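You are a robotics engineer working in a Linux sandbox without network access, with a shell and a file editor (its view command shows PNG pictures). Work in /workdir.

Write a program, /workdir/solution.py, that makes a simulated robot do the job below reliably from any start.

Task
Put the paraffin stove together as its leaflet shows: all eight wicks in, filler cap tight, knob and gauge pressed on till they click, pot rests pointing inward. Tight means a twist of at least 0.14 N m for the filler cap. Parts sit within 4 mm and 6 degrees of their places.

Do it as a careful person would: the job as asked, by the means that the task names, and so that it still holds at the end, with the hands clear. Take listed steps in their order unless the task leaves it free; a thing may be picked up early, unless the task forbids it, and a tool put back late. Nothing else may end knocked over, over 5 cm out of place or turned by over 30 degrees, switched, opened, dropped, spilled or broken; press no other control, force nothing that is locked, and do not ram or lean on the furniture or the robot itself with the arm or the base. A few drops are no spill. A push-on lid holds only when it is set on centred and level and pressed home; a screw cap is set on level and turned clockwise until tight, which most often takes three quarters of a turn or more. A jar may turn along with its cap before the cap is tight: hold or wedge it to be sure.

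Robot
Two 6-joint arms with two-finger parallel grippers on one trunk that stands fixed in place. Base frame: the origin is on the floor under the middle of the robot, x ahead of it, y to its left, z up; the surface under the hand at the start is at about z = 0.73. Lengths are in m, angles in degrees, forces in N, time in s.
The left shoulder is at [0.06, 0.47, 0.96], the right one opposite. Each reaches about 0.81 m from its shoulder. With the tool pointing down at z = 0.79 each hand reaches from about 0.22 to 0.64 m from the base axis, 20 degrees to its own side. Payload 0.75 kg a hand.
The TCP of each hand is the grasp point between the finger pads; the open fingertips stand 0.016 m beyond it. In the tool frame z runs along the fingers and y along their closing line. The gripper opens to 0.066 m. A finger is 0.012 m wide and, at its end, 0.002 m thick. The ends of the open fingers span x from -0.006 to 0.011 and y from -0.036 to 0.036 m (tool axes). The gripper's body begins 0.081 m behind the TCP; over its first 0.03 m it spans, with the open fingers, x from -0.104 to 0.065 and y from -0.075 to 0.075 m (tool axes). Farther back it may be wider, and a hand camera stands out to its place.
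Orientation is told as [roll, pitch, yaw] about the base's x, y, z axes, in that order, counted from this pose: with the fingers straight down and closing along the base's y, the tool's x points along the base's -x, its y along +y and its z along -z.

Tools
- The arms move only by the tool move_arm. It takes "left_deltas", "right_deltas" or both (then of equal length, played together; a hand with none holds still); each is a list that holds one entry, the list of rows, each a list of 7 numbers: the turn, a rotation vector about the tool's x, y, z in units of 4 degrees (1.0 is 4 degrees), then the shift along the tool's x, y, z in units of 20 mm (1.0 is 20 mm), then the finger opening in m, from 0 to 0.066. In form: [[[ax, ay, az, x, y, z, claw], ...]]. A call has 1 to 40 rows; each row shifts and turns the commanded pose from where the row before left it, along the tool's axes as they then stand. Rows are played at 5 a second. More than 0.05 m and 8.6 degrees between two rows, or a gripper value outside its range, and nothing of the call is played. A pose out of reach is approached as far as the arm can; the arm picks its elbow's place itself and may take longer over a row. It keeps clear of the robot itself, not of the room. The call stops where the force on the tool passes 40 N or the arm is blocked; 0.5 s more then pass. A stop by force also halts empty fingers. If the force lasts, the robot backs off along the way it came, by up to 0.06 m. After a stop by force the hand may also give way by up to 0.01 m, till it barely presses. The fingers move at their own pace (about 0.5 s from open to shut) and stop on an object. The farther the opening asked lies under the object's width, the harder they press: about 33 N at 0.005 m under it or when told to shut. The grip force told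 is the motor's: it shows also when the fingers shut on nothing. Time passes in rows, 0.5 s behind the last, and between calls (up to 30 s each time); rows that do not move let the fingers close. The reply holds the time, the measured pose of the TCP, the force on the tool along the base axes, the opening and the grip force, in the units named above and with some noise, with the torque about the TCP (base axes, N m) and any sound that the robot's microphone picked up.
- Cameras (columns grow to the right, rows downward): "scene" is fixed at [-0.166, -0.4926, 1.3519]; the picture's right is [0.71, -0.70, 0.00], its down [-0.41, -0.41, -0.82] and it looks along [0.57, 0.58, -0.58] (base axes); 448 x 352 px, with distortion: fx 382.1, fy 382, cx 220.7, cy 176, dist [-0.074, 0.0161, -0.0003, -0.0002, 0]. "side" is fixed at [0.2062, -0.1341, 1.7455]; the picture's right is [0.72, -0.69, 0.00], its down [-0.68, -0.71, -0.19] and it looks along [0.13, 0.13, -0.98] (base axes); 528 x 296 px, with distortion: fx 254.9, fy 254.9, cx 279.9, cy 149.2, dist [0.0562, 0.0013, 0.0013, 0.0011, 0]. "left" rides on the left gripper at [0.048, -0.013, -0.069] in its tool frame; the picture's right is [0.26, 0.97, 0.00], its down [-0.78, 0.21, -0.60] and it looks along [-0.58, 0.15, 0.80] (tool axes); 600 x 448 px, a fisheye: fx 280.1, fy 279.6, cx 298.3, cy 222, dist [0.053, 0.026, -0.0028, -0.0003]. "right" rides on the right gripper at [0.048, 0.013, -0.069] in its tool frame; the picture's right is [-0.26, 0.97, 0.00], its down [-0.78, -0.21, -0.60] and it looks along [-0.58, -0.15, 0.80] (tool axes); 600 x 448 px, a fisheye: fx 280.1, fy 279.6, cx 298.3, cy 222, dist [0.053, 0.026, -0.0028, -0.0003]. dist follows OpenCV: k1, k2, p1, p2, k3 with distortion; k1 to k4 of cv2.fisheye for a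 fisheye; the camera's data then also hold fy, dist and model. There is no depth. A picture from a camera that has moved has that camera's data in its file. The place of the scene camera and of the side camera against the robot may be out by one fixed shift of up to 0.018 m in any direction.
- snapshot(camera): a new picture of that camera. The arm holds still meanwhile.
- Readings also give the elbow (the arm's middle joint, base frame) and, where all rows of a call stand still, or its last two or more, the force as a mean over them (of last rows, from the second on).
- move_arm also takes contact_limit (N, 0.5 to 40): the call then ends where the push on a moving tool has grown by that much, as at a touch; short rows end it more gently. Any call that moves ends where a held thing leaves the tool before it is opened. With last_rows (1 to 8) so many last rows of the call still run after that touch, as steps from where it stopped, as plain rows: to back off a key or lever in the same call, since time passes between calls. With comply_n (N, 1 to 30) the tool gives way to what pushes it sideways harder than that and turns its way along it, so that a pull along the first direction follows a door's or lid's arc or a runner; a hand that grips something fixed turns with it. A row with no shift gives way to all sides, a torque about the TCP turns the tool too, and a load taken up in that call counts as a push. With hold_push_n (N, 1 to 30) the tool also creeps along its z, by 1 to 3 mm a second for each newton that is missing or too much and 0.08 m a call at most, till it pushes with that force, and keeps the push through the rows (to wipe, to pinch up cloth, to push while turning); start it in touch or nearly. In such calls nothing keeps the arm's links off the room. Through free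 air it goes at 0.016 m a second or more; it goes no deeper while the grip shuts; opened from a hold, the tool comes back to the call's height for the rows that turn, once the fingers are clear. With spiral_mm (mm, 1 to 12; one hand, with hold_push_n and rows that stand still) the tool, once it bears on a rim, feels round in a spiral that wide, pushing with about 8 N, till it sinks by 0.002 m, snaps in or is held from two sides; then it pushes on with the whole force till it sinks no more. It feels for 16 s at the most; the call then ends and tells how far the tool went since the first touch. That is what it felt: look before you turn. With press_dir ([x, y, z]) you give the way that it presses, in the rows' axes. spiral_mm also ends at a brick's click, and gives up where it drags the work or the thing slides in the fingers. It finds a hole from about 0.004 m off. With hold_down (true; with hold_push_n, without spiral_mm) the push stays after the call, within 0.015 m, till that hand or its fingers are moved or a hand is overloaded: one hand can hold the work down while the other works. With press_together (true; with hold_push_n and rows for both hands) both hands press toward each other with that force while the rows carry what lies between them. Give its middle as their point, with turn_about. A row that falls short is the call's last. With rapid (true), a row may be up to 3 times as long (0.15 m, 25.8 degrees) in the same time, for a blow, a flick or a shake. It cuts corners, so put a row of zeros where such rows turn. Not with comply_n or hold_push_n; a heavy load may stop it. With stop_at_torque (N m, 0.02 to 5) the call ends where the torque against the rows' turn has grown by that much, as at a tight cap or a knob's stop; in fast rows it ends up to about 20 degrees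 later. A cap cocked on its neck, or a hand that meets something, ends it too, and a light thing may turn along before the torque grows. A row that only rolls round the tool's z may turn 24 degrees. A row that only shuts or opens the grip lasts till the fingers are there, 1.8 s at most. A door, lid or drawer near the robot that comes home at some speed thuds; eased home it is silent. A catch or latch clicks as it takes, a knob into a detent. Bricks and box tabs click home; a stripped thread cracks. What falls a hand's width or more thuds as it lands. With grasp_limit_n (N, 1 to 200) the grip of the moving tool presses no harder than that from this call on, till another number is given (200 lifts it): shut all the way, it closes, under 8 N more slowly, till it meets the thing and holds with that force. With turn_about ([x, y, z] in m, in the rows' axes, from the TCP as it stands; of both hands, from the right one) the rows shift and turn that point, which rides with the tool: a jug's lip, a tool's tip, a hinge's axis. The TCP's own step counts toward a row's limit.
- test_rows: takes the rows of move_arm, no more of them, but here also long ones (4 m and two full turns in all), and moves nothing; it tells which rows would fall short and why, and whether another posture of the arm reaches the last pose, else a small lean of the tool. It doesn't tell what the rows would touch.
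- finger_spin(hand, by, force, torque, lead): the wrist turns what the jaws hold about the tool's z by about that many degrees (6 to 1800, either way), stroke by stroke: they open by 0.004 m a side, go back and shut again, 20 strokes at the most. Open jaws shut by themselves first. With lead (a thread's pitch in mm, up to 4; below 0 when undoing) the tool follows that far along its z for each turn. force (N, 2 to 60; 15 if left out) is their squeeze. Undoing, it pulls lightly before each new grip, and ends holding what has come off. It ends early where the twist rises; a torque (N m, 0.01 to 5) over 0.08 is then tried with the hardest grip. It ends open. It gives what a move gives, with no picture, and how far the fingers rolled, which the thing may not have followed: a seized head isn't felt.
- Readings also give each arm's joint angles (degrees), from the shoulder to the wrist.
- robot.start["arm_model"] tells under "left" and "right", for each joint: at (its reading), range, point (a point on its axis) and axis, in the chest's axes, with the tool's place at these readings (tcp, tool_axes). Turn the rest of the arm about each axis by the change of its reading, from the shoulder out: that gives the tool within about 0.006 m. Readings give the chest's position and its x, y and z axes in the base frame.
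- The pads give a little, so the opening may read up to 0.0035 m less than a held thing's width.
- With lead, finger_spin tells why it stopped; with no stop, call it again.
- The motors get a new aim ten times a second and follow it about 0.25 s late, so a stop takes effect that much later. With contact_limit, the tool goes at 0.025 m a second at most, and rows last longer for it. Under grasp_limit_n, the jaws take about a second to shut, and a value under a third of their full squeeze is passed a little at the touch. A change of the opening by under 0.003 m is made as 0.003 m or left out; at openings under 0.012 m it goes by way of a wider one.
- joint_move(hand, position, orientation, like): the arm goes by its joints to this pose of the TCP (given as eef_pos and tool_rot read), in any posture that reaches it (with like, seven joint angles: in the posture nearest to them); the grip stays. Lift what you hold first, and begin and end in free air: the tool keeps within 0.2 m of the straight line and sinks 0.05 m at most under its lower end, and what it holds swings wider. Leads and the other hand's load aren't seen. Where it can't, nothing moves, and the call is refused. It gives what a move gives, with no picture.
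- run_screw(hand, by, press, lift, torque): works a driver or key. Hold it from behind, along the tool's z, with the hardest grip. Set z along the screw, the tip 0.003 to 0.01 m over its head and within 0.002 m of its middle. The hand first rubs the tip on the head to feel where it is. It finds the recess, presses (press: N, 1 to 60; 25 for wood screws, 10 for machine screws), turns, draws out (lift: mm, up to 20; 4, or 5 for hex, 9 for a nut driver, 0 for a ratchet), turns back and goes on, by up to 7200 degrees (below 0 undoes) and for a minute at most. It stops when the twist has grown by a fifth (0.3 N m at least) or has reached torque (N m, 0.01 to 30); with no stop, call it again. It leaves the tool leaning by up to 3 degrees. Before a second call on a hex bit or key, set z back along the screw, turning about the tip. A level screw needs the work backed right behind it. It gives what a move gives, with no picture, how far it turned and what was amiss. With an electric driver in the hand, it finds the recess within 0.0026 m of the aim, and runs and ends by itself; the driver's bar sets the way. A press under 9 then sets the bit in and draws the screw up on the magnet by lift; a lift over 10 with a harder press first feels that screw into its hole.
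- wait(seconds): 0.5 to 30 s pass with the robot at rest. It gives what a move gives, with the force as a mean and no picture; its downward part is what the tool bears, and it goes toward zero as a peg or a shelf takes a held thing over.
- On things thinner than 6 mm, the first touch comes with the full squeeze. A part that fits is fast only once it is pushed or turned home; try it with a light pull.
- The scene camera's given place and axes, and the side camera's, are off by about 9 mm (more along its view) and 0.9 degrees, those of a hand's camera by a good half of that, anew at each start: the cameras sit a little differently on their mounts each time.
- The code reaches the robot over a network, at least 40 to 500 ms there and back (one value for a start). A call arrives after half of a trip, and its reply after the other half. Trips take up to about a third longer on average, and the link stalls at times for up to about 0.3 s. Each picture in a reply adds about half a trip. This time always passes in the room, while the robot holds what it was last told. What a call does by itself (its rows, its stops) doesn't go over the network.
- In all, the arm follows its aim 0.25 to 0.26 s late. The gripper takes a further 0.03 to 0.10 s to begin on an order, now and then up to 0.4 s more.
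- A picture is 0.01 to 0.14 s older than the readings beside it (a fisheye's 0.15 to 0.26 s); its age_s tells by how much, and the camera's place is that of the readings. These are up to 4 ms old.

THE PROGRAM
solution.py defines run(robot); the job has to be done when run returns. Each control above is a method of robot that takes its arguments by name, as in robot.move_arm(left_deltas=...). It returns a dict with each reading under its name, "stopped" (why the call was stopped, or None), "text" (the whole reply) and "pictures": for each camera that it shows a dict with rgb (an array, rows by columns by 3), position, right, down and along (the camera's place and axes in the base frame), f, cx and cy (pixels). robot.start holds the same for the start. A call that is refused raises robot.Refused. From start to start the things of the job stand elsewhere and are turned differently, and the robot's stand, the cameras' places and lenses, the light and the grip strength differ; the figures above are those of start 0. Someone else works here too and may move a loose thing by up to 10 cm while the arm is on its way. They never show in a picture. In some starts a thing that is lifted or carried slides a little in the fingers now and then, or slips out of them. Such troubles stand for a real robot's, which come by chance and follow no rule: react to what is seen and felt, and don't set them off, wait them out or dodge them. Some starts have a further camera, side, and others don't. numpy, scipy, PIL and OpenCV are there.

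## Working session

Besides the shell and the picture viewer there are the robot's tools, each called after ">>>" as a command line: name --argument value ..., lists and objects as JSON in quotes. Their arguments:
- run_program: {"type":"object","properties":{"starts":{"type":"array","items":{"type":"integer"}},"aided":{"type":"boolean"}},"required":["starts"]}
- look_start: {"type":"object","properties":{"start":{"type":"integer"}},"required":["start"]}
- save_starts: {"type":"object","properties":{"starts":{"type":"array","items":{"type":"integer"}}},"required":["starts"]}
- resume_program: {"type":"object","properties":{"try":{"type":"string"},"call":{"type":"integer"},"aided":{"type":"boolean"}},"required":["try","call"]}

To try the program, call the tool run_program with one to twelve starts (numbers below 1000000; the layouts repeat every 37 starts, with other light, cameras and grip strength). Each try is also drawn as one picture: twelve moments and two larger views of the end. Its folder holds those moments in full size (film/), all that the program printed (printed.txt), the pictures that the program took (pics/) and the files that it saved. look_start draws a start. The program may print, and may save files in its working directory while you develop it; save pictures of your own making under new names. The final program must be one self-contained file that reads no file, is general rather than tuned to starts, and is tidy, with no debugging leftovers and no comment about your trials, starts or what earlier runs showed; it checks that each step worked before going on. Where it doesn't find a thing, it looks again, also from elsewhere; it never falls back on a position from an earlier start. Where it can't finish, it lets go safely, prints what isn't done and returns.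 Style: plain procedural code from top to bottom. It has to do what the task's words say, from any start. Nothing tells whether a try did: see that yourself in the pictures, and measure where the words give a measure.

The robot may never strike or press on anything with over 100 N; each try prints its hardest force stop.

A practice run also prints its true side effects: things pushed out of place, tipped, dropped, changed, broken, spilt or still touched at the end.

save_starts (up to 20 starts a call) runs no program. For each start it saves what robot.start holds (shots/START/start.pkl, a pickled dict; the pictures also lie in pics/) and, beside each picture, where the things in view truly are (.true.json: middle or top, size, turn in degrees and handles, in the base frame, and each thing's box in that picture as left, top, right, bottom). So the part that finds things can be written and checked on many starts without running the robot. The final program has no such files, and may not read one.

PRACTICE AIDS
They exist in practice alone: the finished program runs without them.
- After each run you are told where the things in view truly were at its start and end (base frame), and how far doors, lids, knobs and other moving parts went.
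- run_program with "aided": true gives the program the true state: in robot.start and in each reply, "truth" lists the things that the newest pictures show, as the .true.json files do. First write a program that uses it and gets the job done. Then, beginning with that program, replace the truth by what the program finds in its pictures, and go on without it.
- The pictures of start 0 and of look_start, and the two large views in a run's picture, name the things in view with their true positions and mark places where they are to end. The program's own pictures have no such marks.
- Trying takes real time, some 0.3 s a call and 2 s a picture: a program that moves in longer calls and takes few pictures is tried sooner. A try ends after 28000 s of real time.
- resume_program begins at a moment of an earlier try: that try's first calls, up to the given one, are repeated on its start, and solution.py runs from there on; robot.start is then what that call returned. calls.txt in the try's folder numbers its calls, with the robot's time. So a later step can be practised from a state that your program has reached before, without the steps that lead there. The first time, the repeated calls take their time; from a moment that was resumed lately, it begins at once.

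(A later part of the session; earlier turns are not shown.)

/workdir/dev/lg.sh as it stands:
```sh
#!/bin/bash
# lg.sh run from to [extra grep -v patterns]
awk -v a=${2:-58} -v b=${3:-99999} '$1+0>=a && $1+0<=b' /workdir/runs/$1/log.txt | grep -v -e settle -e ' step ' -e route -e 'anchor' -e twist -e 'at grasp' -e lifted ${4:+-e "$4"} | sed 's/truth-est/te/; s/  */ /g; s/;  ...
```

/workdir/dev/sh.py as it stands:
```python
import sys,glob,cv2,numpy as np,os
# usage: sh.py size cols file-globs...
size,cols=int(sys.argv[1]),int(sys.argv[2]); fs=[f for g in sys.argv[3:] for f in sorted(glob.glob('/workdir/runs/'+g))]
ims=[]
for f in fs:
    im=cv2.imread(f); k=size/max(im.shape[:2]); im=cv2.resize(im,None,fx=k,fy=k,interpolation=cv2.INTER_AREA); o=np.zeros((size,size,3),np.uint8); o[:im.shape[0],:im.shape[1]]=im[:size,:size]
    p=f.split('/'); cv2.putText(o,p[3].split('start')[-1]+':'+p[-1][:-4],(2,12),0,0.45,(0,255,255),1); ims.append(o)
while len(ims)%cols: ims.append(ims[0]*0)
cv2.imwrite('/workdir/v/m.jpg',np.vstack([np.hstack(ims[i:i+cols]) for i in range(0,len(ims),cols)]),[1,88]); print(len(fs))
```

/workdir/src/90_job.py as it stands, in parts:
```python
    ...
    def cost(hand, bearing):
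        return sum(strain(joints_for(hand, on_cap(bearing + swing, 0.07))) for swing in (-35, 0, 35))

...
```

>>> run_program --starts '[9,13,25,26,27,29,30,31,32,33,34,35]' --aided true

```text
start 9: the program ran to its end; ended at 1974 s after 1060 calls; force stops 0; side effects: none; picture: runs/041_start9/film.png
truly, at the start (base frame, m): stove tank middle [0.585, -0.1, 0.78], turned -91.0 degrees; stove wick middle [0.402, -0.149, 0.767], turned 1.0 degrees; stove wick middle [0.438, -0.148, 0.767], turned 1.0 degrees; stove wick middle [0.403, -0.185, 0.767], turned 1.0 degrees; stove wick middle [0.439, -0.184, 0.767], turned 1.0 degrees; stove wick middle [0.403, -0.221, 0.767], turned 1.0 degrees; stove wick middle [0.439, -0.22, 0.767], turned 1.0 degrees; stove wick middle [0.404, -0.257, 0.767], turned 1.0 degrees; stove wick middle [0.44, -0.256, 0.767], turned 1.0 degrees; inner sleeve middle [0.37, 0.174, 0.767], turned -5.0 degrees; outer sleeve middle [0.481, 0.124, 0.764], turned 69.0 degrees; heat shield middle [0.633, 0.122, 0.774], turned 21.0 degrees; flame spreader middle [0.367, 0.021, 0.743], turned -103.0 degrees; pot rest middle [0.514, -0.279, 0.819], turned -98.0 degrees; pot rest middle [0.556, -0.284, 0.819], turned -98.0 degrees; pot rest middle [0.597, -0.29, 0.819], turned -98.0 degrees
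truly, at the end (base frame, m): stove tank middle [0.391, 0.022, 0.78], turned -98.0 degrees; stove wick middle [0.421, 0.005, 0.817], turned 51.0 degrees; inner sleeve middle [0.391, 0.022, 0.859], turned -19.0 degrees; outer sleeve middle [0.391, 0.021, 0.856], turned 106.0 degrees; heat shield middle [0.39, 0.023, 0.866], turned -1.0 degrees; flame spreader middle [0.391, 0.022, 0.9], turned 92.0 degrees; pot rest middle [0.399, 0.082, 0.859], turned 82.0 degrees; pot rest middle [0.44, 0.022, 0.857], turned 7.0 degrees; pot rest middle [0.6, -0.29, 0.819], turned -96.0 degrees; pot rest middle [0.641, -0.294, 0.819], turned -96.0 degrees; filler cap middle [0.314, -0.036, 0.796], turned -4.0 degrees; wick knob middle [0.333, 0.099, 0.797], turned 152.0 degrees; fuel gauge middle [0.449, -0.055, 0.797], turned -68.0 degrees; cloves pot middle [0.37, 0.389, 0.758], turned -90.0 degrees; pepper pot middle [0.37, 0.451, 0.758], turned -90.0 degrees; grinding burr middle [0.365, -0.435, 0.737], turned -90.0 degrees
Gave up: the pot rest is not in sight.
Not fitted: pot rest, pot rest, pot rest.
calls 1060 clock 1973.6 cpu 99

start 13: the program ran to its end; ended at 3859 s after 1953 calls; force stops 0; side effects: none; picture: runs/041_start13/film.png
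truly, at the start (base frame, m): stove tank middle [0.507, 0.043, 0.78], turned 180.0 degrees; stove wick middle [0.303, -0.141, 0.767], turned 18.0 degrees; stove wick middle [0.337, -0.13, 0.767], turned 18.0 degrees; stove wick middle [0.314, -0.175, 0.767], turned 18.0 degrees; stove wick middle [0.348, -0.164, 0.767], turned 18.0 degrees; stove wick middle [0.325, -0.209, 0.767], turned 18.0 degrees; stove wick middle [0.359, -0.198, 0.767], turned 18.0 degrees; stove wick middle [0.336, -0.244, 0.767], turned 18.0 degrees; stove wick middle [0.37, -0.233, 0.767], turned 18.0 degrees; inner sleeve middle [0.331, 0.282, 0.767], turned 14.0 degrees; outer sleeve middle [0.43, 0.255, 0.764], turned 0.0 degrees; heat shield middle [0.573, 0.247, 0.774], turned 117.0 degrees; flame spreader middle [0.329, 0.2, 0.743], turned -81.0 degrees; pot rest middle [0.487, -0.153, 0.819], turned -99.0 degrees; pot rest middle [0.528, -0.16, 0.819], turned -99.0 degrees; pot rest middle [0.57, -0.166, 0.819], turned -99.0 degrees
truly, at the end (base frame, m): stove tank middle [0.392, 0.04, 0.78], turned -175.0 degrees; stove wick middle [0.425, 0.03, 0.817], turned -29.0 degrees; inner sleeve middle [0.392, 0.041, 0.859], turned 50.0 degrees; outer sleeve middle [0.393, 0.04, 0.856], turned 16.0 degrees; heat shield middle [0.393, 0.041, 0.866], turned 74.0 degrees; flame spreader middle [0.393, 0.041, 0.9], turned -31.0 degrees; pot rest middle [0.387, 0.101, 0.86], turned 95.0 degrees; pot rest middle [0.452, 0.046, 0.859], turned 5.0 degrees; pot rest middle [0.333, 0.035, 0.859], turned -175.0 degrees; pot rest middle [0.39, -0.008, 0.857], turned -70.0 degrees; filler cap middle [0.319, 0.102, 0.796], turned -61.0 degrees; wick knob middle [0.454, 0.114, 0.797], turned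 -95.0 degrees; fuel gauge middle [0.33, -0.033, 0.797], turned -171.0 degrees; feed worm middle [0.315, -0.425, 0.75], turned -90.0 degrees; cloves pot middle [0.32, 0.489, 0.758], turned -90.0 degrees; grinding burr middle [0.315, -0.335, 0.737], turned -90.0 degrees
Gave up: the pot rest is not in sight.
Not fitted: pot rest.
calls 1953 clock 3858.5 cpu 164

start 25: the program ran to its end; ended at 2259 s after 1101 calls; force stops 0; side effects: none; picture: runs/041_start25/film.png
truly, at the start (base frame, m): stove tank middle [0.544, 0.005, 0.78], turned -93.0 degrees; stove wick middle [0.275, -0.137, 0.767], turned 17.0 degrees; stove wick middle [0.309, -0.126, 0.767], turned 17.0 degrees; stove wick middle [0.285, -0.171, 0.767], turned 17.0 degrees; stove wick middle [0.32, -0.161, 0.767], turned 17.0 degrees; stove wick middle [0.296, -0.206, 0.767], turned 17.0 degrees; stove wick middle [0.33, -0.195, 0.767], turned 17.0 degrees; stove wick middle [0.306, -0.24, 0.767], turned 17.0 degrees; stove wick middle [0.341, -0.23, 0.767], turned 17.0 degrees; inner sleeve middle [0.382, 0.076, 0.767], turned -12.0 degrees; outer sleeve middle [0.408, 0.274, 0.764], turned 141.0 degrees; heat shield middle [0.59, 0.285, 0.774], turned 130.0 degrees; flame spreader middle [0.261, 0.071, 0.743], turned -5.0 degrees; pot rest middle [0.536, -0.215, 0.819], turned -90.0 degrees; pot rest middle [0.578, -0.215, 0.819], turned -90.0 degrees; pot rest middle [0.62, -0.215, 0.819], turned -90.0 degrees
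truly, at the end (base frame, m): stove tank middle [0.37, 0.034, 0.78], turned -87.0 degrees; inner sleeve middle [0.37, 0.034, 0.859], turned -53.0 degrees; outer sleeve middle [0.369, 0.034, 0.856], turned 143.0 degrees; heat shield middle [0.369, 0.034, 0.866], turned 59.0 degrees; flame spreader middle [0.37, 0.033, 0.9], turned -46.0 degrees; pot rest middle [0.367, 0.094, 0.86], turned 93.0 degrees; pot rest middle [0.475, 0.238, 0.735], turned 137.0 degrees; pot rest middle [0.62, -0.216, 0.819], turned -90.0 degrees; pot rest middle [0.662, -0.216, 0.819], turned -90.0 degrees; filler cap middle [0.305, -0.038, 0.796], turned -150.0 degrees; wick knob middle [0.299, 0.098, 0.797], turned -18.0 degrees; fuel gauge middle [0.441, -0.031, 0.797], turned 161.0 degrees; cloves pot middle [0.32, 0.439, 0.758], turned -90.0 degrees; pepper pot middle [0.32, 0.501, 0.758], turned -90.0 degrees; feed worm middle [0.315, -0.475, 0.75], turned -90.0 degrees; grinding burr middle [0.315, -0.385, 0.737], turned -90.0 degrees
Gave up: the pot rest is not in sight.
Not fitted: pot rest, pot rest, pot rest.
calls 1101 clock 2259.3 cpu 93

start 26: the program ran to its end; ended at 2691 s after 1475 calls; force stops 0; side effects: none; picture: runs/041_start26/film.png
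truly, at the start (base frame, m): stove tank middle [0.556, 0.037, 0.78], turned -92.0 degrees; stove wick middle [0.377, -0.037, 0.767], turned -26.0 degrees; stove wick middle [0.409, -0.053, 0.767], turned -26.0 degrees; stove wick middle [0.361, -0.07, 0.767], turned -26.0 degrees; stove wick middle [0.394, -0.085, 0.767], turned -26.0 degrees; stove wick middle [0.346, -0.102, 0.767], turned -26.0 degrees; stove wick middle [0.378, -0.118, 0.767], turned -26.0 degrees; stove wick middle [0.33, -0.135, 0.767], turned -26.0 degrees; stove wick middle [0.362, -0.15, 0.767], turned -26.0 degrees; inner sleeve middle [0.338, 0.198, 0.767], turned 104.0 degrees; outer sleeve middle [0.445, 0.264, 0.764], turned 178.0 degrees; heat shield middle [0.616, 0.249, 0.774], turned 104.0 degrees; flame spreader middle [0.363, 0.07, 0.743], turned 1.0 degrees; pot rest middle [0.572, -0.143, 0.819], turned -103.0 degrees; pot rest middle [0.613, -0.153, 0.819], turned -103.0 degrees; pot rest middle [0.654, -0.162, 0.819], turned -103.0 degrees
truly, at the end (base frame, m): stove tank middle [0.407, 0.112, 0.78], turned -90.0 degrees; stove wick middle [0.395, 0.081, 0.817], turned -14.0 degrees; stove wick middle [0.421, 0.081, 0.817], turned 2.0 degrees; stove wick middle [0.439, 0.125, 0.817], turned -16.0 degrees; stove wick middle [0.439, 0.099, 0.817], turned 14.0 degrees; stove wick middle [0.42, 0.144, 0.817], turned 17.0 degrees; inner sleeve middle [0.408, 0.113, 0.859], turned 106.0 degrees; outer sleeve middle [0.407, 0.112, 0.856], turned 132.0 degrees; heat shield middle [0.407, 0.113, 0.866], turned 30.0 degrees; flame spreader middle [0.407, 0.112, 0.9], turned -13.0 degrees; pot rest middle [0.408, 0.041, 0.849], turned -88.0 degrees; pot rest middle [0.613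, -0.153, 0.819], turned -103.0 degrees; pot rest middle [0.654, -0.162, 0.819], turned -103.0 degrees; pot rest middle [0.695, -0.172, 0.819], turned -103.0 degrees; filler cap middle [0.34, 0.044, 0.796], turned 82.0 degrees; wick knob middle [0.339, 0.18, 0.797], turned -5.0 degrees
Gave up: the pot rest is not in sight.
Not fitted: pot rest, pot rest, pot rest, pot rest.
calls 1475 clock 2691.0 cpu 140

start 27: the program ran to its end; ended at 2077 s after 1050 calls; force stops 0; side effects: none; picture: runs/041_start27/film.png
truly, at the start (base frame, m): stove tank middle [0.583, 0.04, 0.78], turned 73.0 degrees; stove wick middle [0.364, -0.114, 0.767], turned 3.0 degrees; stove wick middle [0.4, -0.112, 0.767], turned 3.0 degrees; stove wick middle [0.366, -0.15, 0.767], turned 3.0 degrees; stove wick middle [0.402, -0.148, 0.767], turned 3.0 degrees; stove wick middle [0.368, -0.186, 0.767], turned 3.0 degrees; stove wick middle [0.404, -0.184, 0.767], turned 3.0 degrees; stove wick middle [0.37, -0.222, 0.767], turned 3.0 degrees; stove wick middle [0.406, -0.22, 0.767], turned 3.0 degrees; inner sleeve middle [0.406, 0.05, 0.767], turned 178.0 degrees; outer sleeve middle [0.431, 0.237, 0.764], turned -5.0 degrees; heat shield middle [0.62, 0.25, 0.774], turned 0.0 degrees; flame spreader middle [0.314, 0.094, 0.743], turned -83.0 degrees; pot rest middle [0.506, -0.171, 0.819], turned -112.0 degrees; pot rest middle [0.545, -0.187, 0.819], turned -112.0 degrees; pot rest middle [0.583, -0.203, 0.819], turned -112.0 degrees
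truly, at the end (base frame, m): stove tank middle [0.388, 0.06, 0.78], turned 87.0 degrees; stove wick middle [0.42, 0.071, 0.817], turned 102.0 degrees; stove wick middle [0.403, 0.09, 0.817], turned 71.0 degrees; stove wick middle [0.377, 0.091, 0.817], turned 71.0 degrees; inner sleeve middle [0.388, 0.06, 0.859], turned 175.0 degrees; outer sleeve middle [0.388, 0.059, 0.856], turned 8.0 degrees; heat shield middle [0.388, 0.061, 0.866], turned -64.0 degrees; flame spreader middle [0.388, 0.061, 0.9], turned -25.0 degrees; pot rest middle [0.391, 0.12, 0.86], turned 87.0 degrees; pot rest middle [0.443, 0.064, 0.885], turned -2.0 degrees; pot rest middle [0.583, -0.202, 0.819], turned -112.0 degrees; pot rest middle [0.622, -0.218, 0.819], turned -112.0 degrees; filler cap middle [0.46, 0.125, 0.796], turned -154.0 degrees; wick knob middle [0.453, -0.011, 0.797], turned 94.0 degrees; fuel gauge middle [0.324, 0.131, 0.797], turned 82.0 degrees; feed worm middle [0.365, -0.425, 0.75], turned -90.0 degrees
Gave up: the pot rest is not in sight.
Not fitted: pot rest, pot rest, pot rest.
calls 1050 clock 2076.9 cpu 103

start 29: the program ran to its end; ended at 3376 s after 1937 calls; force stops 0; side effects: none; picture: runs/041_start29/film.png
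truly, at the start (base frame, m): stove tank middle [0.543, 0.155, 0.78], turned -97.0 degrees; stove wick middle [0.357, -0.054, 0.767], turned -7.0 degrees; stove wick middle [0.393, -0.058, 0.767], turned -7.0 degrees; stove wick middle [0.353, -0.09, 0.767], turned -7.0 degrees; stove wick middle [0.389, -0.094, 0.767], turned -7.0 degrees; stove wick middle [0.349, -0.126, 0.767], turned -7.0 degrees; stove wick middle [0.385, -0.13, 0.767], turned -7.0 degrees; stove wick middle [0.345, -0.161, 0.767], turned -7.0 degrees; stove wick middle [0.381, -0.165, 0.767], turned -7.0 degrees; inner sleeve middle [0.295, 0.368, 0.767], turned -10.0 degrees; outer sleeve middle [0.439, 0.345, 0.764], turned -18.0 degrees; heat shield middle [0.606, 0.355, 0.774], turned 3.0 degrees; flame spreader middle [0.335, 0.268, 0.743], turned -178.0 degrees; pot rest middle [0.495, -0.103, 0.819], turned -83.0 degrees; pot rest middle [0.536, -0.098, 0.819], turned -83.0 degrees; pot rest middle [0.578, -0.093, 0.819], turned -83.0 degrees
truly, at the end (base frame, m): stove tank middle [0.344, 0.099, 0.78], turned -77.0 degrees; inner sleeve middle [0.344, 0.099, 0.859], turned -31.0 degrees; outer sleeve middle [0.343, 0.1, 0.856], turned -25.0 degrees; heat shield middle [0.343, 0.1, 0.866], turned -29.0 degrees; flame spreader middle [0.344, 0.099, 0.9], turned 148.0 degrees; pot rest middle [0.331, 0.158, 0.86], turned 103.0 degrees; pot rest middle [0.48, -0.058, 0.744], turned -80.0 degrees; pot rest middle [0.575, -0.101, 0.819], turned -78.0 degrees; pot rest middle [0.616, -0.092, 0.819], turned -78.0 degrees; filler cap middle [0.293, 0.018, 0.796], turned -100.0 degrees; wick knob middle [0.263, 0.151, 0.797], turned -15.0 degrees; fuel gauge middle [0.425, 0.048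, 0.797], turned 36.0 degrees; feed worm middle [0.315, -0.325, 0.75], turned -90.0 degrees; mill bridge middle [0.3, -0.475, 0.736], turned -90.0 degrees; grinding plate middle [0.385, -0.475, 0.736], turned -90.0 degrees; spindle bush middle [0.43, -0.345, 0.748], turned -90.0 degrees
Gave up: the pot rest is not where it was.
Not fitted: pot rest, pot rest, pot rest.
calls 1937 clock 3375.8 cpu 92

start 30: the program ran to its end; ended at 2569 s after 1242 calls; force stops 0; side effects: none; picture: runs/041_start30/film.png
truly, at the start (base frame, m): stove tank middle [0.578, 0.058, 0.78], turned -78.0 degrees; stove wick middle [0.366, -0.082, 0.767], turned 2.0 degrees; stove wick middle [0.402, -0.081, 0.767], turned 2.0 degrees; stove wick middle [0.367, -0.118, 0.767], turned 2.0 degrees; stove wick middle [0.403, -0.117, 0.767], turned 2.0 degrees; stove wick middle [0.368, -0.154, 0.767], turned 2.0 degrees; stove wick middle [0.404, -0.153, 0.767], turned 2.0 degrees; stove wick middle [0.369, -0.19, 0.767], turned 2.0 degrees; stove wick middle [0.405, -0.189, 0.767], turned 2.0 degrees; inner sleeve middle [0.377, 0.332, 0.767], turned 0.0 degrees; outer sleeve middle [0.47, 0.279, 0.764], turned -83.0 degrees; heat shield middle [0.649, 0.301, 0.774], turned -34.0 degrees; flame spreader middle [0.367, 0.212, 0.743], turned -87.0 degrees; pot rest middle [0.533, -0.138, 0.819], turned -94.0 degrees; pot rest middle [0.575, -0.141, 0.819], turned -94.0 degrees; pot rest middle [0.617, -0.144, 0.819], turned -94.0 degrees
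truly, at the end (base frame, m): stove tank middle [0.381, 0.067, 0.78], turned -74.0 degrees; stove wick middle [0.384, 0.1, 0.817], turned 78.0 degrees; stove wick middle [0.403, 0.04, 0.817], turned 60.0 degrees; inner sleeve middle [0.381, 0.066, 0.859], turned -28.0 degrees; outer sleeve middle [0.38, 0.067, 0.856], turned -111.0 degrees; heat shield middle [0.38, 0.067, 0.866], turned -17.0 degrees; flame spreader middle [0.381, 0.066, 0.9], turned -98.0 degrees; pot rest middle [0.439, 0.084, 0.86], turned 16.0 degrees; pot rest middle [0.364, 0.124, 0.86], turned 106.0 degrees; pot rest middle [0.398, 0.009, 0.859], turned -74.0 degrees; pot rest middle [0.516, -0.098, 0.744], turned -90.0 degrees; filler cap middle [0.335, -0.018, 0.796], turned 24.0 degrees; wick knob middle [0.297, 0.113, 0.797], turned -74.0 degrees; fuel gauge middle [0.465, 0.02, 0.797], turned -79.0 degrees; feed worm middle [0.365, -0.375, 0.75], turned -90.0 degrees; cloves pot middle [0.37, 0.539, 0.758], turned -90.0 degrees
Gave up: no hand can take the pot rest to its place.
Not fitted: pot rest.
calls 1242 clock 2569.2 cpu 106

start 31: the program ran to its end; ended at 2067 s after 998 calls; force stops 0; side effects: none; picture: runs/041_start31/film.png
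truly, at the start (base frame, m): stove tank middle [0.536, 0.097, 0.78], turned -91.0 degrees; stove wick middle [0.416, -0.095, 0.767], turned -7.0 degrees; stove wick middle [0.452, -0.099, 0.767], turned -7.0 degrees; stove wick middle [0.411, -0.131, 0.767], turned -7.0 degrees; stove wick middle [0.447, -0.135, 0.767], turned -7.0 degrees; stove wick middle [0.407, -0.166, 0.767], turned -7.0 degrees; stove wick middle [0.443, -0.171, 0.767], turned -7.0 degrees; stove wick middle [0.402, -0.202, 0.767], turned -7.0 degrees; stove wick middle [0.438, -0.207, 0.767], turned -7.0 degrees; inner sleeve middle [0.322, 0.316, 0.767], turned 49.0 degrees; outer sleeve middle [0.428, 0.294, 0.764], turned -3.0 degrees; heat shield middle [0.589, 0.295, 0.774], turned -70.0 degrees; flame spreader middle [0.322, 0.191, 0.743], turned 98.0 degrees; pot rest middle [0.514, -0.114, 0.819], turned -88.0 degrees; pot rest middle [0.556, -0.112, 0.819], turned -88.0 degrees; pot rest middle [0.598, -0.111, 0.819], turned -88.0 degrees
truly, at the end (base frame, m): stove tank middle [0.361, 0.047, 0.78], turned -77.0 degrees; stove wick middle [0.395, 0.041, 0.817], turned 46.0 degrees; inner sleeve middle [0.361, 0.047, 0.859], turned 34.0 degrees; outer sleeve middle [0.361, 0.047, 0.856], turned -48.0 degrees; heat shield middle [0.361, 0.047, 0.866], turned -116.0 degrees; flame spreader middle [0.361, 0.047, 0.9], turned 109.0 degrees; pot rest middle [0.347, 0.105, 0.86], turned 103.0 degrees; pot rest middle [0.42, 0.06, 0.859], turned 13.0 degrees; pot rest middle [0.303, 0.032, 0.86], turned -168.0 degrees; pot rest middle [0.377, -0.012, 0.86], turned -77.0 degrees; filler cap middle [0.311, -0.035, 0.796], turned -117.0 degrees; wick knob middle [0.28, 0.097, 0.797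], turned 86.0 degrees; fuel gauge middle [0.443, -0.004, 0.797], turned -27.0 degrees; feed worm middle [0.315, -0.375, 0.75], turned -90.0 degrees; cloves pot middle [0.32, 0.539, 0.758], turned -90.0 degrees; grinding burr middle [0.315, -0.285, 0.737], turned -90.0 degrees
The stove is put together.
calls 998 clock 2066.9 cpu 77

start 32: the program ran to its end; ended at 2157 s after 990 calls; force stops 0; side effects: none; picture: runs/041_start32/film.png
truly, at the start (base frame, m): stove tank middle [0.565, 0.006, 0.78], turned -6.0 degrees; stove wick middle [0.329, -0.126, 0.767], turned 3.0 degrees; stove wick middle [0.365, -0.124, 0.767], turned 3.0 degrees; stove wick middle [0.331, -0.162, 0.767], turned 3.0 degrees; stove wick middle [0.367, -0.16, 0.767], turned 3.0 degrees; stove wick middle [0.332, -0.198, 0.767], turned 3.0 degrees; stove wick middle [0.368, -0.196, 0.767], turned 3.0 degrees; stove wick middle [0.334, -0.234, 0.767], turned 3.0 degrees; stove wick middle [0.37, -0.232, 0.767], turned 3.0 degrees; inner sleeve middle [0.299, 0.263, 0.767], turned 97.0 degrees; outer sleeve middle [0.402, 0.227, 0.764], turned 80.0 degrees; heat shield middle [0.573, 0.208, 0.774], turned -1.0 degrees; flame spreader middle [0.397, 0.077, 0.743], turned 12.0 degrees; pot rest middle [0.44, -0.178, 0.819], turned -103.0 degrees; pot rest middle [0.481, -0.187, 0.819], turned -103.0 degrees; pot rest middle [0.522, -0.197, 0.819], turned -103.0 degrees
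truly, at the end (base frame, m): stove tank middle [0.37, 0.03, 0.78], turned 2.0 degrees; stove wick middle [0.401, 0.017, 0.817], turned -15.0 degrees; inner sleeve middle [0.369, 0.03, 0.859], turned 55.0 degrees; outer sleeve middle [0.369, 0.03, 0.856], turned 36.0 degrees; heat shield middle [0.369, 0.031, 0.866], turned -29.0 degrees; flame spreader middle [0.369, 0.03, 0.9], turned -47.0 degrees; pot rest middle [0.368, 0.09, 0.86], turned 92.0 degrees; pot rest middle [0.43, 0.032, 0.86], turned 2.0 degrees; pot rest middle [0.309, 0.028, 0.86], turned -179.0 degrees; pot rest middle [0.37, -0.031, 0.86], turned -86.0 degrees; filler cap middle [0.439, -0.036, 0.796], turned 170.0 degrees; wick knob middle [0.303, -0.04, 0.797], turned 125.0 degrees; fuel gauge middle [0.436, 0.1, 0.797], turned -98.0 degrees; feed worm middle [0.315, -0.425, 0.75], turned -90.0 degrees; grinding burr middle [0.315, -0.335, 0.737], turned -90.0 degrees; turmeric pot middle [0.382, 0.551, 0.758], turned -90.0 degrees
The stove is put together.
calls 990 clock 2156.8 cpu 87

start 33: the program ran to its end; ended at 1588 s after 807 calls; force stops 0; side effects: none; picture: runs/041_start33/film.png
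truly, at the start (base frame, m): stove tank middle [0.618, 0.186, 0.78], turned 96.0 degrees; stove wick middle [0.408, 0.006, 0.767], turned -8.0 degrees; stove wick middle [0.443, 0.001, 0.767], turned -8.0 degrees; stove wick middle [0.403, -0.029, 0.767], turned -8.0 degrees; stove wick middle [0.438, -0.035, 0.767], turned -8.0 degrees; stove wick middle [0.398, -0.065, 0.767], turned -8.0 degrees; stove wick middle [0.433, -0.07, 0.767], turned -8.0 degrees; stove wick middle [0.392, -0.101, 0.767], turned -8.0 degrees; stove wick middle [0.428, -0.106, 0.767], turned -8.0 degrees; inner sleeve middle [0.32, 0.412, 0.767], turned 152.0 degrees; outer sleeve middle [0.439, 0.398, 0.764], turned 39.0 degrees; heat shield middle [0.637, 0.386, 0.774], turned -5.0 degrees; flame spreader middle [0.435, 0.199, 0.743], turned -47.0 degrees; pot rest middle [0.506, -0.064, 0.819], turned -91.0 degrees; pot rest middle [0.548, -0.064, 0.819], turned -91.0 degrees; pot rest middle [0.59, -0.064, 0.819], turned -91.0 degrees
truly, at the end (base frame, m): stove tank middle [0.388, 0.158, 0.78], turned 103.0 degrees; stove wick middle [0.416, 0.177, 0.817], turned 21.0 degrees; stove wick middle [0.393, 0.191, 0.817], turned 28.0 degrees; stove wick middle [0.36, 0.138, 0.817], turned -17.0 degrees; stove wick middle [0.384, 0.124, 0.817], turned 37.0 degrees; inner sleeve middle [0.388, 0.158, 0.859], turned 119.0 degrees; outer sleeve middle [0.388, 0.159, 0.856], turned -40.0 degrees; heat shield middle [0.566, 0.362, 0.774], turned -5.0 degrees; flame spreader middle [0.535, 0.479, 0.743], turned -17.0 degrees; pot rest middle [0.506, -0.064, 0.819], turned -91.0 degrees; pot rest middle [0.548, -0.064, 0.819], turned -91.0 degrees; pot rest middle [0.59, -0.064,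 0.819], turned -91.0 degrees; pot rest middle [0.632, -0.065, 0.819], turned -91.0 degrees; filler cap middle [0.439, 0.239, 0.796], turned 169.0 degrees; wick knob middle [0.47, 0.107, 0.797], turned -31.0 degrees; fuel gauge middle [0.307, 0.208, 0.797], turned 67.0 degrees
Gave up: the flame spreader is not in sight.
Not fitted: heat shield, flame spreader, pot rest, pot rest, pot rest, pot rest.
calls 807 clock 1588.4 cpu 78

start 34: the program ran to its end; ended at 2180 s after 1075 calls; force stops 0; side effects: none; picture: runs/041_start34/film.png
truly, at the start (base frame, m): stove tank middle [0.548, 0.115, 0.78], turned -72.0 degrees; stove wick middle [0.337, -0.019, 0.767], turned 0.0 degrees; stove wick middle [0.373, -0.019, 0.767], turned 0.0 degrees; stove wick middle [0.337, -0.055, 0.767], turned 0.0 degrees; stove wick middle [0.373, -0.055, 0.767], turned 0.0 degrees; stove wick middle [0.337, -0.091, 0.767], turned 0.0 degrees; stove wick middle [0.373, -0.091, 0.767], turned 0.0 degrees; stove wick middle [0.337, -0.127, 0.767], turned 0.0 degrees; stove wick middle [0.373, -0.127, 0.767], turned 0.0 degrees; inner sleeve middle [0.343, 0.27, 0.767], turned 98.0 degrees; outer sleeve middle [0.488, 0.319, 0.764], turned -61.0 degrees; heat shield middle [0.68, 0.423, 0.774], turned 130.0 degrees; flame spreader middle [0.349, 0.151, 0.743], turned -27.0 degrees; pot rest middle [0.478, -0.109, 0.819], turned -96.0 degrees; pot rest middle [0.52, -0.114, 0.819], turned -96.0 degrees; pot rest middle [0.562, -0.118, 0.819], turned -96.0 degrees
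truly, at the end (base frame, m): stove tank middle [0.336, 0.135, 0.78], turned -71.0 degrees; stove wick middle [0.334, 0.101, 0.817], turned -41.0 degrees; stove wick middle [0.31, 0.113, 0.817], turned 3.0 degrees; stove wick middle [0.303, 0.136, 0.817], turned 20.0 degrees; stove wick middle [0.359, 0.109, 0.817], turned 29.0 degrees; stove wick middle [0.314, 0.161, 0.817], turned -33.0 degrees; stove wick middle [0.37, 0.132, 0.817], turned 13.0 degrees; stove wick middle [0.339, 0.168, 0.817], turned -12.0 degrees; stove wick middle [0.362, 0.157, 0.817], turned 70.0 degrees; inner sleeve middle [0.335, 0.135, 0.859], turned 89.0 degrees; outer sleeve middle [0.336, 0.136, 0.856], turned -89.0 degrees; heat shield middle [0.336, 0.135, 0.866], turned 11.0 degrees; flame spreader middle [0.336, 0.134, 0.9], turned -22.0 degrees; pot rest middle [0.317, 0.192, 0.86], turned 109.0 degrees; pot rest middle [0.393, 0.154, 0.859], turned 19.0 degrees; pot rest middle [0.279, 0.115, 0.86], turned -162.0 degrees
The stove is put together.
calls 1075 clock 2180.1 cpu 93

start 35: the program ran to its end; ended at 2032 s after 1134 calls; force stops 0; side effects: none; picture: runs/041_start35/film.png
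truly, at the start (base frame, m): stove tank middle [0.531, -0.021, 0.78], turned -104.0 degrees; stove wick middle [0.274, -0.175, 0.767], turned 15.0 degrees; stove wick middle [0.309, -0.165, 0.767], turned 15.0 degrees; stove wick middle [0.284, -0.209, 0.767], turned 15.0 degrees; stove wick middle [0.319, -0.2, 0.767], turned 15.0 degrees; stove wick middle [0.293, -0.244, 0.767], turned 15.0 degrees; stove wick middle [0.328, -0.234, 0.767], turned 15.0 degrees; stove wick middle [0.303, -0.279, 0.767], turned 15.0 degrees; stove wick middle [0.338, -0.269, 0.767], turned 15.0 degrees; inner sleeve middle [0.355, 0.238, 0.767], turned 156.0 degrees; outer sleeve middle [0.452, 0.177, 0.764], turned 85.0 degrees; heat shield middle [0.611, 0.201, 0.774], turned -32.0 degrees; flame spreader middle [0.29, -0.076, 0.743], turned 163.0 degrees; pot rest middle [0.452, -0.247, 0.819], turned -76.0 degrees; pot rest middle [0.493, -0.237, 0.819], turned -76.0 degrees; pot rest middle [0.534, -0.226, 0.819], turned -76.0 degrees
truly, at the end (base frame, m): stove tank middle [0.367, 0.033, 0.78], turned -98.0 degrees; inner sleeve middle [0.367, 0.034, 0.859], turned 117.0 degrees; outer sleeve middle [0.367, 0.032, 0.856], turned 90.0 degrees; heat shield middle [0.367, 0.034, 0.866], turned -25.0 degrees; flame spreader middle [0.367, 0.033, 0.9], turned -9.0 degrees; pot rest middle [0.457, -0.247, 0.758], turned 30.0 degrees; pot rest middle [0.331, -0.016, 0.852], turned -147.0 degrees; pot rest middle [0.534, -0.227, 0.819], turned -75.0 degrees; pot rest middle [0.575, -0.216, 0.819], turned -75.0 degrees; filler cap middle [0.29, -0.025, 0.796], turned -93.0 degrees; wick knob middle [0.31, 0.11, 0.797], turned -128.0 degrees; fuel gauge middle [0.425, -0.044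, 0.797], turned 100.0 degrees; cloves pot middle [0.32, 0.439, 0.758], turned -90.0 degrees; pepper pot middle [0.32, 0.501, 0.758], turned -90.0 degrees; feed worm middle [0.315, -0.475, 0.75], turned -90.0 degrees; grinding burr middle [0.315, -0.385, 0.737], turned -90.0 degrees
Gave up: the pot rest is not in sight.
Not fitted: pot rest, pot rest, pot rest, pot rest.
calls 1134 clock 2032.4 cpu 98
```

```bash
cd /workdir; cat > dev/hops.py <<'E'
import sys,glob,re
# one token per hop: kind hand lean : number of lowerings ; troubles
for run in sorted(glob.glob('/workdir/runs/%s_*'%sys.argv[1]),key=lambda r:int(r.split('start')[1])):
    out=[]
    for l in open(run+'/log.txt'):
        m=re.match(r'\s*(\d+) hop (\w+).*? (left|right) cost.*lean (\d+)',l)
        if m: out.append([m[2][:2]+m[3][0]+m[4],0,m[1]])
        elif 'lowered' in l: out[-1][1]+=1
        elif 'TROUBLE' in l: out.append(['<%s:%s>'%(l.split()[0],l.split('TROUBLE')[1].strip()[:46]),0,''])
        elif 'STOP' in l and 'torque' not in l: out.append(['<%s:STOP %s>'%(l.split()[0],l.split('STOP')[1].strip()[:46]),0,''])
    print(run.split('start')[1],' '.join((t if t[0]=='<' else '%s@%s*%d'%(t,c,n)) for t,n,c in out if n!=1 or t[:2] in sys.argv[2:]))
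E
python3 dev/hops.py 041 po
```

```text
9 <261:STOP stopped in row 10 (left> gar0@269*5 por40@770*4 por52@854*1 <893:the pot rest is not seen in its seat> <921:the pot rest is not in sight> <965:the pot rest is not in sight> <1009:the pot rest is not in sight> <1053:the pot rest is not in sight>
13 <180:STOP stopped in row 6 (left h> inl0@577*0 <584:STOP stopped in row 8 (left hand): the held thing l> <585:the left arm was stopped: stopped in row 8 (le> hel0@661*0 <667:STOP stopped in row 7 (left hand): the held thing l> <668:the left arm was stopped: stopped in row 7 (le> por20@740*1 pol0@797*1 por52@837*0 <851:the tank is not where it was> por60@923*0 <937:the tank is not where it was> por10@1462*0 <1467:the fingers missed the pot rest> por52@1513*0 <1515:the pot rest is not where it was> por20@1561*1 pol30@1599*1 por20@1647*1 por52@1704*3 <1786:the pot rest is not seen in its seat> <1814:the pot rest is not in sight> <1858:the pot rest is not in sight> <1902:the pot rest is not in sight> <1946:the pot rest is not in sight>
25 <219:STOP stopped in row 5 (left h> gar10@228*0 <231:the gauge is not where it was> gar0@261*2 knl0@305*2 por10@740*4 pol0@850*1 por52@891*1 <928:the pot rest is not seen in its seat> <956:the pot rest is not in sight> <1000:the pot rest is not in sight> <1046:the pot rest is not in sight> <1092:the pot rest is not in sight>
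26 cal0@164*0 <166:the cap is not where it was> <196:the inner sleeve is not in sight> <240:the inner sleeve is not in sight> cal40@284*2 <378:STOP stopped in row 8 (left h> <424:no hand can take the knob to its place> <454:the inner sleeve is not in sight> <498:the inner sleeve is not in sight> por30@994*11 <1308:the pot rest is not seen in its seat> <1336:the pot rest is not in sight> <1380:the pot rest is not in sight> <1424:the pot rest is not in sight> <1468:the pot rest is not in sight>
27 <220:STOP stopped in row 4 (left h> wir30@343*0 <345:the wick is not where it was> wir20@528*2 por10@743*1 pol20@799*1 por52@842*1 <877:the pot rest is not seen in its seat> <905:the pot rest is not in sight> <949:the pot rest is not in sight> <995:the pot rest is not in sight> <1041:the pot rest is not in sight>
29 <225:STOP stopped in row 8 (left h> por30@723*1 pol0@754*1 por60@797*0 <812:the tank is not where it was> <1316:the pot rest does not go in> por20@1827*0 <1832:the fingers missed the pot rest> por10@1878*0 <1880:the pot rest is not where it was> por52@1926*0 <1928:the pot rest is not where it was>
30 fll0@57*0 <59:the flame spreader is not where it was> <239:STOP stopped in row 10 (left> por20@723*2 pol20@800*1 por30@842*2 pol0@893*1 por40@936*5 por52@1022*0 <1027:the fingers missed the pot rest> por20@1057*0 <1059:the pot rest is not where it was> por60@1105*1 por30@1137*0 <1139:the pot rest is not where it was> por10@1185*0 <1187:the pot rest is not where it was> <1233:no hand can take the pot rest to its place>
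31 <224:STOP stopped in row 8 (left h> knr20@268*2 por20@711*1 pol0@754*4 por52@831*1 por50@873*4 por52@947*1
32 <208:STOP stopped in row 10 (right> gal10@216*0 <219:the gauge is not where it was> knr0@284*2 por10@732*1 pol0@790*2 por52@842*1 por10@885*1 por10@937*1
33 <218:STOP stopped in row 7 (left h> hel0@634*0 <636:the heat shield is not where it was> <666:the flame spreader is not in sight> <710:the flame spreader is not in sight> <756:the flame spreader is not in sight> <800:the flame spreader is not in sight>
34 <227:STOP stopped in row 7 (left h> knl30@270*0 <272:the knob is not where it was> knl20@302*5 wil10@518*2 por30@773*1 pol0@828*2 por30@878*1 pol0@929*1 por30@972*1 por40@1026*1
35 gal0@87*0 <89:the gauge is not where it was> <235:STOP stopped in row 8 (left h> wir10@459*2 por40@705*0 por50@780*0 <793:the tank is not where it was> por0@932*4 pol20@1029*0 <1038:STOP stopped in row 6 (left hand): the held thing l> <1039:the left arm was stopped: stopped in row 6 (le> <1083:the pot rest is not in sight> <1127:the pot rest is not in sight>
```

```bash
cd /workdir; dev/lg.sh 041_start9 854 894; awk '$1>=868 && $1<=885' runs/041_start9/log.txt | grep step | cut -c1-70 | sed 's/  */ /g' | head -20; dev/lg.sh 041_start25 891 930;  dev/lg.sh 041_start27 842 878; python3 dev/sh.py 330 4 '041_start9/show/08[56]*_[pl]*' '041_start25/show/0[89][09]*_[pl]*' '041_start27/show/08[45]*_[pl]*' '041_start13/show/17[01]*_[pl]*'
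```

```text
 854 tank 0.74/353 [0.176 0.912 0.31 0.535]
 854 seat pot rest 0.78/303 [ 0.006 0.809 -0.415 -0.067 0.497 0.541] te [-4.9 2.4 -0.9] tilt 1
 854 hop pot rest right cost 8.7 [0. 0. 0.113] lean 52 from [ 0.555 -0.316] to [0.479 0.009] goal [0.479 0.009]
 856 part pot rest 0.68/79 [-1.5 -0.1 4.8 3.3 -8.9 -0.7] te [-6.9 2.6 1.3] tilt 3
 861 width 0.0094
 869 load pot rest 1.00/49 [ 5.4 -0. -2.2 0.5 10.4 -1.1] te [-4. 1.7 0.8] tilt 5
 869 tank 0.56/162 [12.3 -0.1 -0.4 0.1]
 884 lowered in 13 [-0.042 0.899 0.501] mouth 39.0 [1.3 1.1 1.4]
 887 tank 0.54/76 [-2.1 -0.6 -1. 0. ]
 887 seat pot rest 0.64/67 [-5.6 6.5 3.6 -7. -3.1 1.7] te [-14.3 3.9 -1. ] tilt 8
 893 tank 0.62/235 [8.6 0.8 0.7 0.1]
 893 seat pot rest 0.18/75 [-0.7 -1.7 -0.3 1.4 -1.6 -3.6] te [-15.2 -11. 0.3] tilt 8
 893 TROUBLE the pot rest is not seen in its seat
 871 step [ 0.6 -0.7 38.7] [-4.8 -2.6 -0.8]
 872 step [-0.2 0.5 35.3] [1.7 1.1 0.2]
 873 step [-0.2 0.5 34.6] [-3.6 -2.4 -0.7]
 874 step [ 0.7 0.1 34.1] [-2.6 -3. 0.4]
 875 step [ 0.3 -0.6 32. ] [ 2.6 2. -0.2]
 876 step [-0.3 -1.4 30.6] [-6.3 -4. -0.1]
 877 step [-0.3 1.1 30.1] [-0.4 0. 1.8]
 878 step [-1. 1. 26.4] [-0.7 0.4 0.9]
 879 step [ 1.4 -0.9 20.7] [-3. -2. 0.4]
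 880 step [ 1.8 -0.4 18.8] [ 1.1 -0.4 1.3]
 881 step [ 0.3 -0.3 14.3] [-1. 0.4 1.1]
 882 step [-0.4 0.4 10.9] [ 0.6 -0.1 1.1]
 883 step [-1.8 -0.1 4.8] [-2. -1.1 0.1]
 884 step [-0.042 0.899 0.501] [1.3 1.1 1.4]
 891 tank 0.67/593 [ 0.124 -0.391 -0.269 -0.065]
 891 seat pot rest 0.67/287 [ 0.176 0.531 0.592 -0.796 0.592 -0.497] te [4.8 2.1 1. ] tilt 1
 891 hop pot rest right cost 8.5 [0. 0. 0.113] lean 52 from [ 0.572 -0.246] to [0.448 0.035] goal [0.448 0.035]
 894 part pot rest 0.65/72 [-1.8 -0. 0.6 2. 6.7 -0. ] te [15.5 2. 0.5] tilt 3
 898 width 0.0089
 906 load pot rest 0.53/47 [ -7.4 -1.6 0.7 4.4 -14.5 -8.4] te [5.1 7.7 9. ] tilt 2
 906 tank 0.53/170 [ 0.003 -0.68 0.104 0.164]
 919 lowered in 11 [ 0.4 4. 30.1] mouth 39.0 [-2.2 0.6 7.3]
 920 !! heard: thud
 922 tank 0.51/70 [8. 0.2 0.3 0. ]
 922 seat pot rest 0.29/42 [ 2.3 1.4 4.8 -2.3 1.3 -0.8] te [-58.1 51.4 1.7] tilt 1
 928 tank 0.66/299 [ 4.7 -0.1 0.1 0.3]
 928 seat pot rest 0.17/67 [ 0.1 -0.5 -2.5 0.3 0.7 41.5] te [-56.1 45.9 -41.3] tilt 1
 928 TROUBLE the pot rest is not seen in its seat
 842 tank 0.66/641 [1.1 0.1 0.1 0. ]
 842 seat pot rest 0.65/284 [ 0.021 0.304 -0.998 0.95 0.878 -0.182] te [-4.1 -2.9 0.6] tilt 1
 842 hop pot rest right cost 8.3 [0. 0. 0.113] lean 52 from [ 0.54 -0.209] to [0.476 0.06 ] goal [0.476 0.06 ]
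 845 part pot rest 0.68/84 [-1.1 0. 11.8 2.6 5. -0.4] te [ 4. -9.3 0.9] tilt 3
 850 width 0.0094
 858 load pot rest 0.57/52 [ -9. 0.5 2.2 -0.2 -17.5 -9.4] te [-4.3 1.7 11.3] tilt 2
 858 tank 0.58/227 [-0.983 -0.479 0.574 0.556]
 868 lowered in 8 [ 0.4 4.5 28. ] mouth 39.0 [5.8 6.5 8.7]
 871 tank 0.58/103 [-0.325 0.514 0.005 0.348]
 871 seat pot rest 0.30/44 [ 2.3 -1.4 -1.6 3.4 1.2 -3.1] te [-8.3 1.5 28. ] tilt 8
 877 tank 0.66/286 [ 0.262 -0.219 -0.121 0.502]
 877 seat pot rest 0.27/113 [ 0.2 3. 7.4 -1.1 -3.3 8.4] te [-7. 3.4 18.3] tilt 8
 877 TROUBLE the pot rest is not seen in its seat
8
```

View /workdir/v/m.jpg

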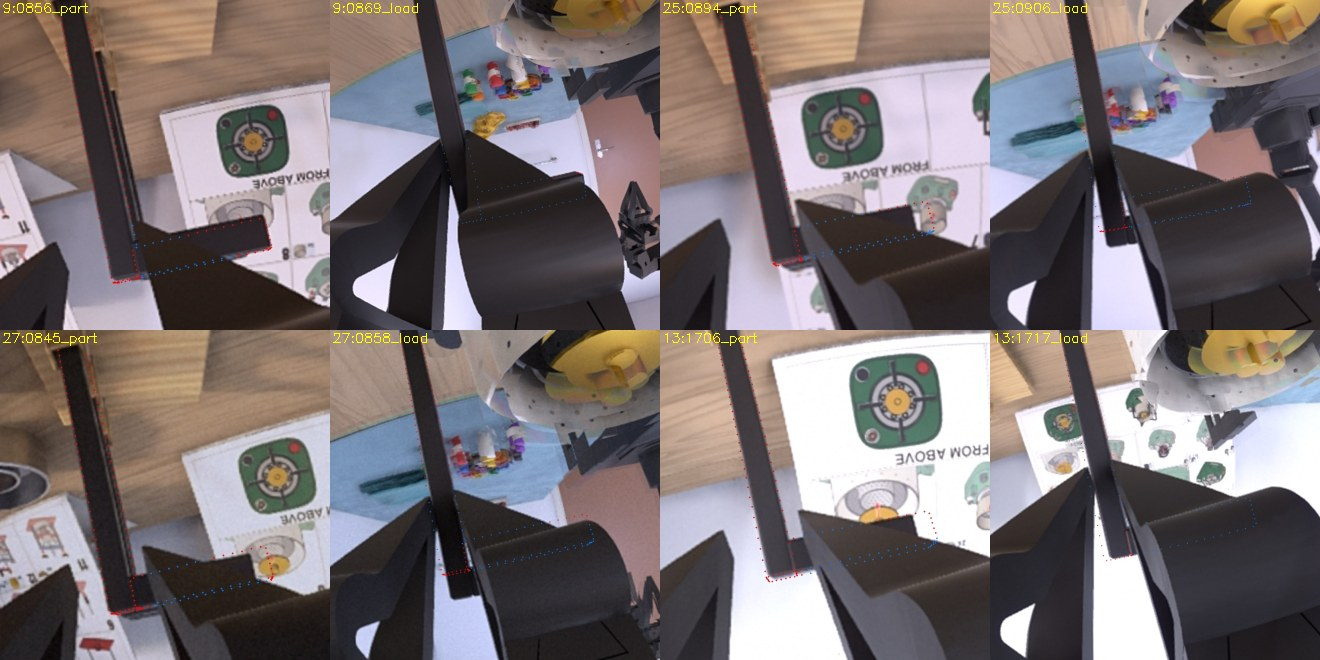

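```bash
cd /workdir; grep -h "again: tank" runs/04[1]*/log.txt runs/035*/log.txt | sed 's/  */ /g' | awk '{gsub(/[\[\]]/," "); if ($5^2>36 || $6^2+$7^2>100) print}' | head; dev/lg.sh 041_start35 705 795 | cut -c1-120; dev/lg.sh 041_start26 164 290 | cut -c1-120; dev/lg.sh 041_start26 994 1310 | cut -c1-120
```

```text
 956 again: tank 0.39  -12. -1.9 1.6 
 921 again: tank 0.38  -18. -1.5 1.4 
 314 again: tank 0.53   0. -9.3 -6.3 
 705 tank 0.73/157 [ 0.047 0.107 0.158 -0.395]
 705 seat flame spreader 1.00/36 [-0.012 0.55 0. 0.319 -0.256 -0.177] te [3.8 1.9 0.2] tilt 0
 705 hop pot rest right cost 8.5 [0.002 0. 0.134] lean 40 from [ 0.455 -0.278] to [0.447 0.019] goal [0.447 0.019]
 708 part pot rest 0.58/85 [ 0.3 -1.5 -0.1 1.5 -0.2 0. ] te [ 3. 5.7 -0.2] tilt 3
 711 width 0.0094
 719 load pot rest 0.60/65 [-0.5 -2.5 -1.4 5.9 -1. -2.4] te [1.5 2.5 1.5] tilt 1
 719 tank 1.00/3 [-0.003 -0.929 0.721 -0. ]
 719 TROUBLE the tank is not where it was
 729 load pot rest 0.53/64 [ 0.1 2.8 -0.6 -6.7 0.8 2.2] te [2.4 7.4 0.8] tilt 3
 749 lowered in 18 [ 0.649 0.342 -0.655] mouth 28.0 [1.9 1.5 3.3]
 752 part pot rest 0.82/76 [-0.6 -1.8 -1.1 7.7 -1.1 -0.2] te [ 4.3 -0.7 0.3] tilt 3
 780 again: tank 0.40 [ 0. -1.2 2.2]
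 780 tank 0.71/602 [ 0. 1.6 -2.3 -0.2]
 780 again: pot rest 0.68 [ 0. -5.8 1.6]
 780 hop pot rest right cost 8.7 [0.002 0. 0.134] lean 50 from [ 0.454 -0.276] to [0.447 0.019] goal [0.447 0.019]
 782 part pot rest 0.60/86 [ 0. -0.9 0. -5.3 -0.6 0.1] te [ 2.2 11.3 -0.3] tilt 3
 785 width 0.0089
 793 load pot rest 0.37/36 [-0.6 -1. 0. 2.3 -0.7 -2.3] te [-5.4 4. 1.6] tilt 2
 793 tank 1.00/3 [-0. -1.9 0.6 -0. ]
 793 TROUBLE the tank is not where it was
 164 tank 0.87/175 [ 1.4 -1.7 4.3 0.6]
 164 haul [0.416 0.117 0.416 0.117 0.416 0.117]
 164 hop cap left cost 4.1 [0. 0. 0.009] lean 0 from [0.441 0.432] to [0.35 0.048] goal [0.35 0.048]
 166 part cap 0.00/0 [0. 0. 0. 0. 0. 0.] 
 166 TROUBLE the cap is not where it was
 196 again: tank 0.53 [ 0. -2.9 1.6]
 196 tank 0.88/654 [-0.1 2.3 -1.8 0.1]
 196 again: wick 0.59 [ 0. 0.8 -1.8]
 196 again: pot rest 0.25 [ 0. 0. -0.]
 196 again: cap [ 44. -45.6]
 196 again: gauge [-2. 0.]
 196 again: knob [0. 0.]
 196 TROUBLE the inner sleeve is not in sight
 240 again: tank 0.52 [ 0. -2.3 -0.2]
 240 tank 0.85/644 [0.2 2.7 0. 0.9]
 240 again: wick 0.64 [ 0. -0.8 1.8]
 240 again: pot rest 0.59 [ 0. 0.4 -2. ]
 240 again: cap [0. 0.]
 240 again: gauge [2. 0.]
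 240 again: knob [0. 0.]
 240 TROUBLE the inner sleeve is not in sight
 284 again: tank 0.52 [ 0. -0.716 -0.05 ]
 284 tank 0.89/522 [-0.108 0.517 0.255 0.445]
 284 again: wick 0.58 [ 0. -0. -0.]
 284 again: pot rest 0.45 [ 0. -2.4 1.5]
 284 again: cap [ 0. -2.]
 284 again: gauge [-2. 0.]
 284 again: knob [0. 0.]
 284 again: inner sleeve [ 0.386 -0.058]
 284 again: outer sleeve [ 0.543 -0.637]
 284 again: heat shield [-1. -0.7]
 284 again: flame spreader [-1.2 2.3]
 284 hop cap left cost 9.0 [0. 0. 0.009] lean 40 from [0.485 0.385] to [0.35 0.048] goal [0.35 0.048]
 287 part cap 0.67/24 [-0. -0. 0. 0.4 1.9 -0.1] 
 290 width 0.0315
 994 tank 0.62/144 [-0.387 -0.066 -0.229 -0.89 ]
 994 seat flame spreader 0.92/36 [ 0.2 0.3 -0. -1.1 -0.4 -1.4] te [-7.6 -4.3 1.4] tilt 0
 994 hop pot rest right cost 11.3 [0.002 0. 0.134] lean 30 from [ 0.574 -0.167] to [0.415 0.033] goal [0.331 0.117]
 996 part pot rest 0.77/118 [ 0. 0.1 -0.7 1.3 -0.5 -0. ] te [-9. -3.4 0.5] tilt 3
 999 width 0.0092
1007 load pot rest 0.73/101 [ 0.1 -4.9 -0.3 10.9 0.3 -3.2] te [-7.7 -7.6 2.8] tilt 1
1007 tank 0.69/522 [ 0.384 0.265 -0.307 0.021]
1029 lowered in 20 [ 0.6 1.5 35. ] mouth 39.0 [5.1 5.8 6.3]
1051 lowered in 19 [-0.5 0.8 35.3] mouth 39.0 [4.6 6.9 7.1]
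1074 lowered in 20 [ 0.9 0.8 35.1] mouth 39.0 [4.1 5.3 6.8]
1082 load pot rest 0.68/93 [-0. 1.3 -0.3 -3.4 -0.1 -2.7] te [-8. -6.9 2.8] tilt 6
1082 tank 0.67/517 [ 0.075 -0.082 0.075 -0.132]
1104 lowered in 20 [ 0.1 1.6 35.2] mouth 39.0 [5.9 7.8 5.5]
1129 lowered in 22 [ 0.3 0.2 35.6] mouth 39.0 [3.8 4.4 5.1]
1154 lowered in 22 [ 0.7 0.2 35.2] mouth 39.0 [5.8 6.4 5.9]
1179 lowered in 22 [ 0.7 1.4 35.2] mouth 39.0 [4.6 5.6 6.7]
1208 lowered in 26 [ 1.8 0.7 35.6] mouth 39.0 [4.2 3.1 7.1]
1232 lowered in 21 [ 0.5 0.7 35.1] mouth 39.0 [4.2 6.4 6.2]
1259 lowered in 24 [ 0.3 1.1 35.2] mouth 39.0 [5.4 7. 4.9]
1299 lowered in 37 [-0.848 -0.686 0.734] mouth 39.0 [ 1.2 -1. 1.6]
1302 tank 0.70/176 [-0.107 0.6 -0.15 0.793]
1302 seat pot rest 0.76/100 [-0.4 -2.1 0.9 0.9 -1.2 -3. ] te [ -7.6 -12.9 -8.5] tilt 9
1308 tank 0.61/581 [ 0.134 -0.707 0.079 -0.67 ]
1308 seat pot rest 0.27/122 [ 1.1 -0.1 1.4 -1. 2. 30.9] te [ -6.3 -14.8 -41.6] tilt 9
1308 TROUBLE the pot rest is not seen in its seat
```

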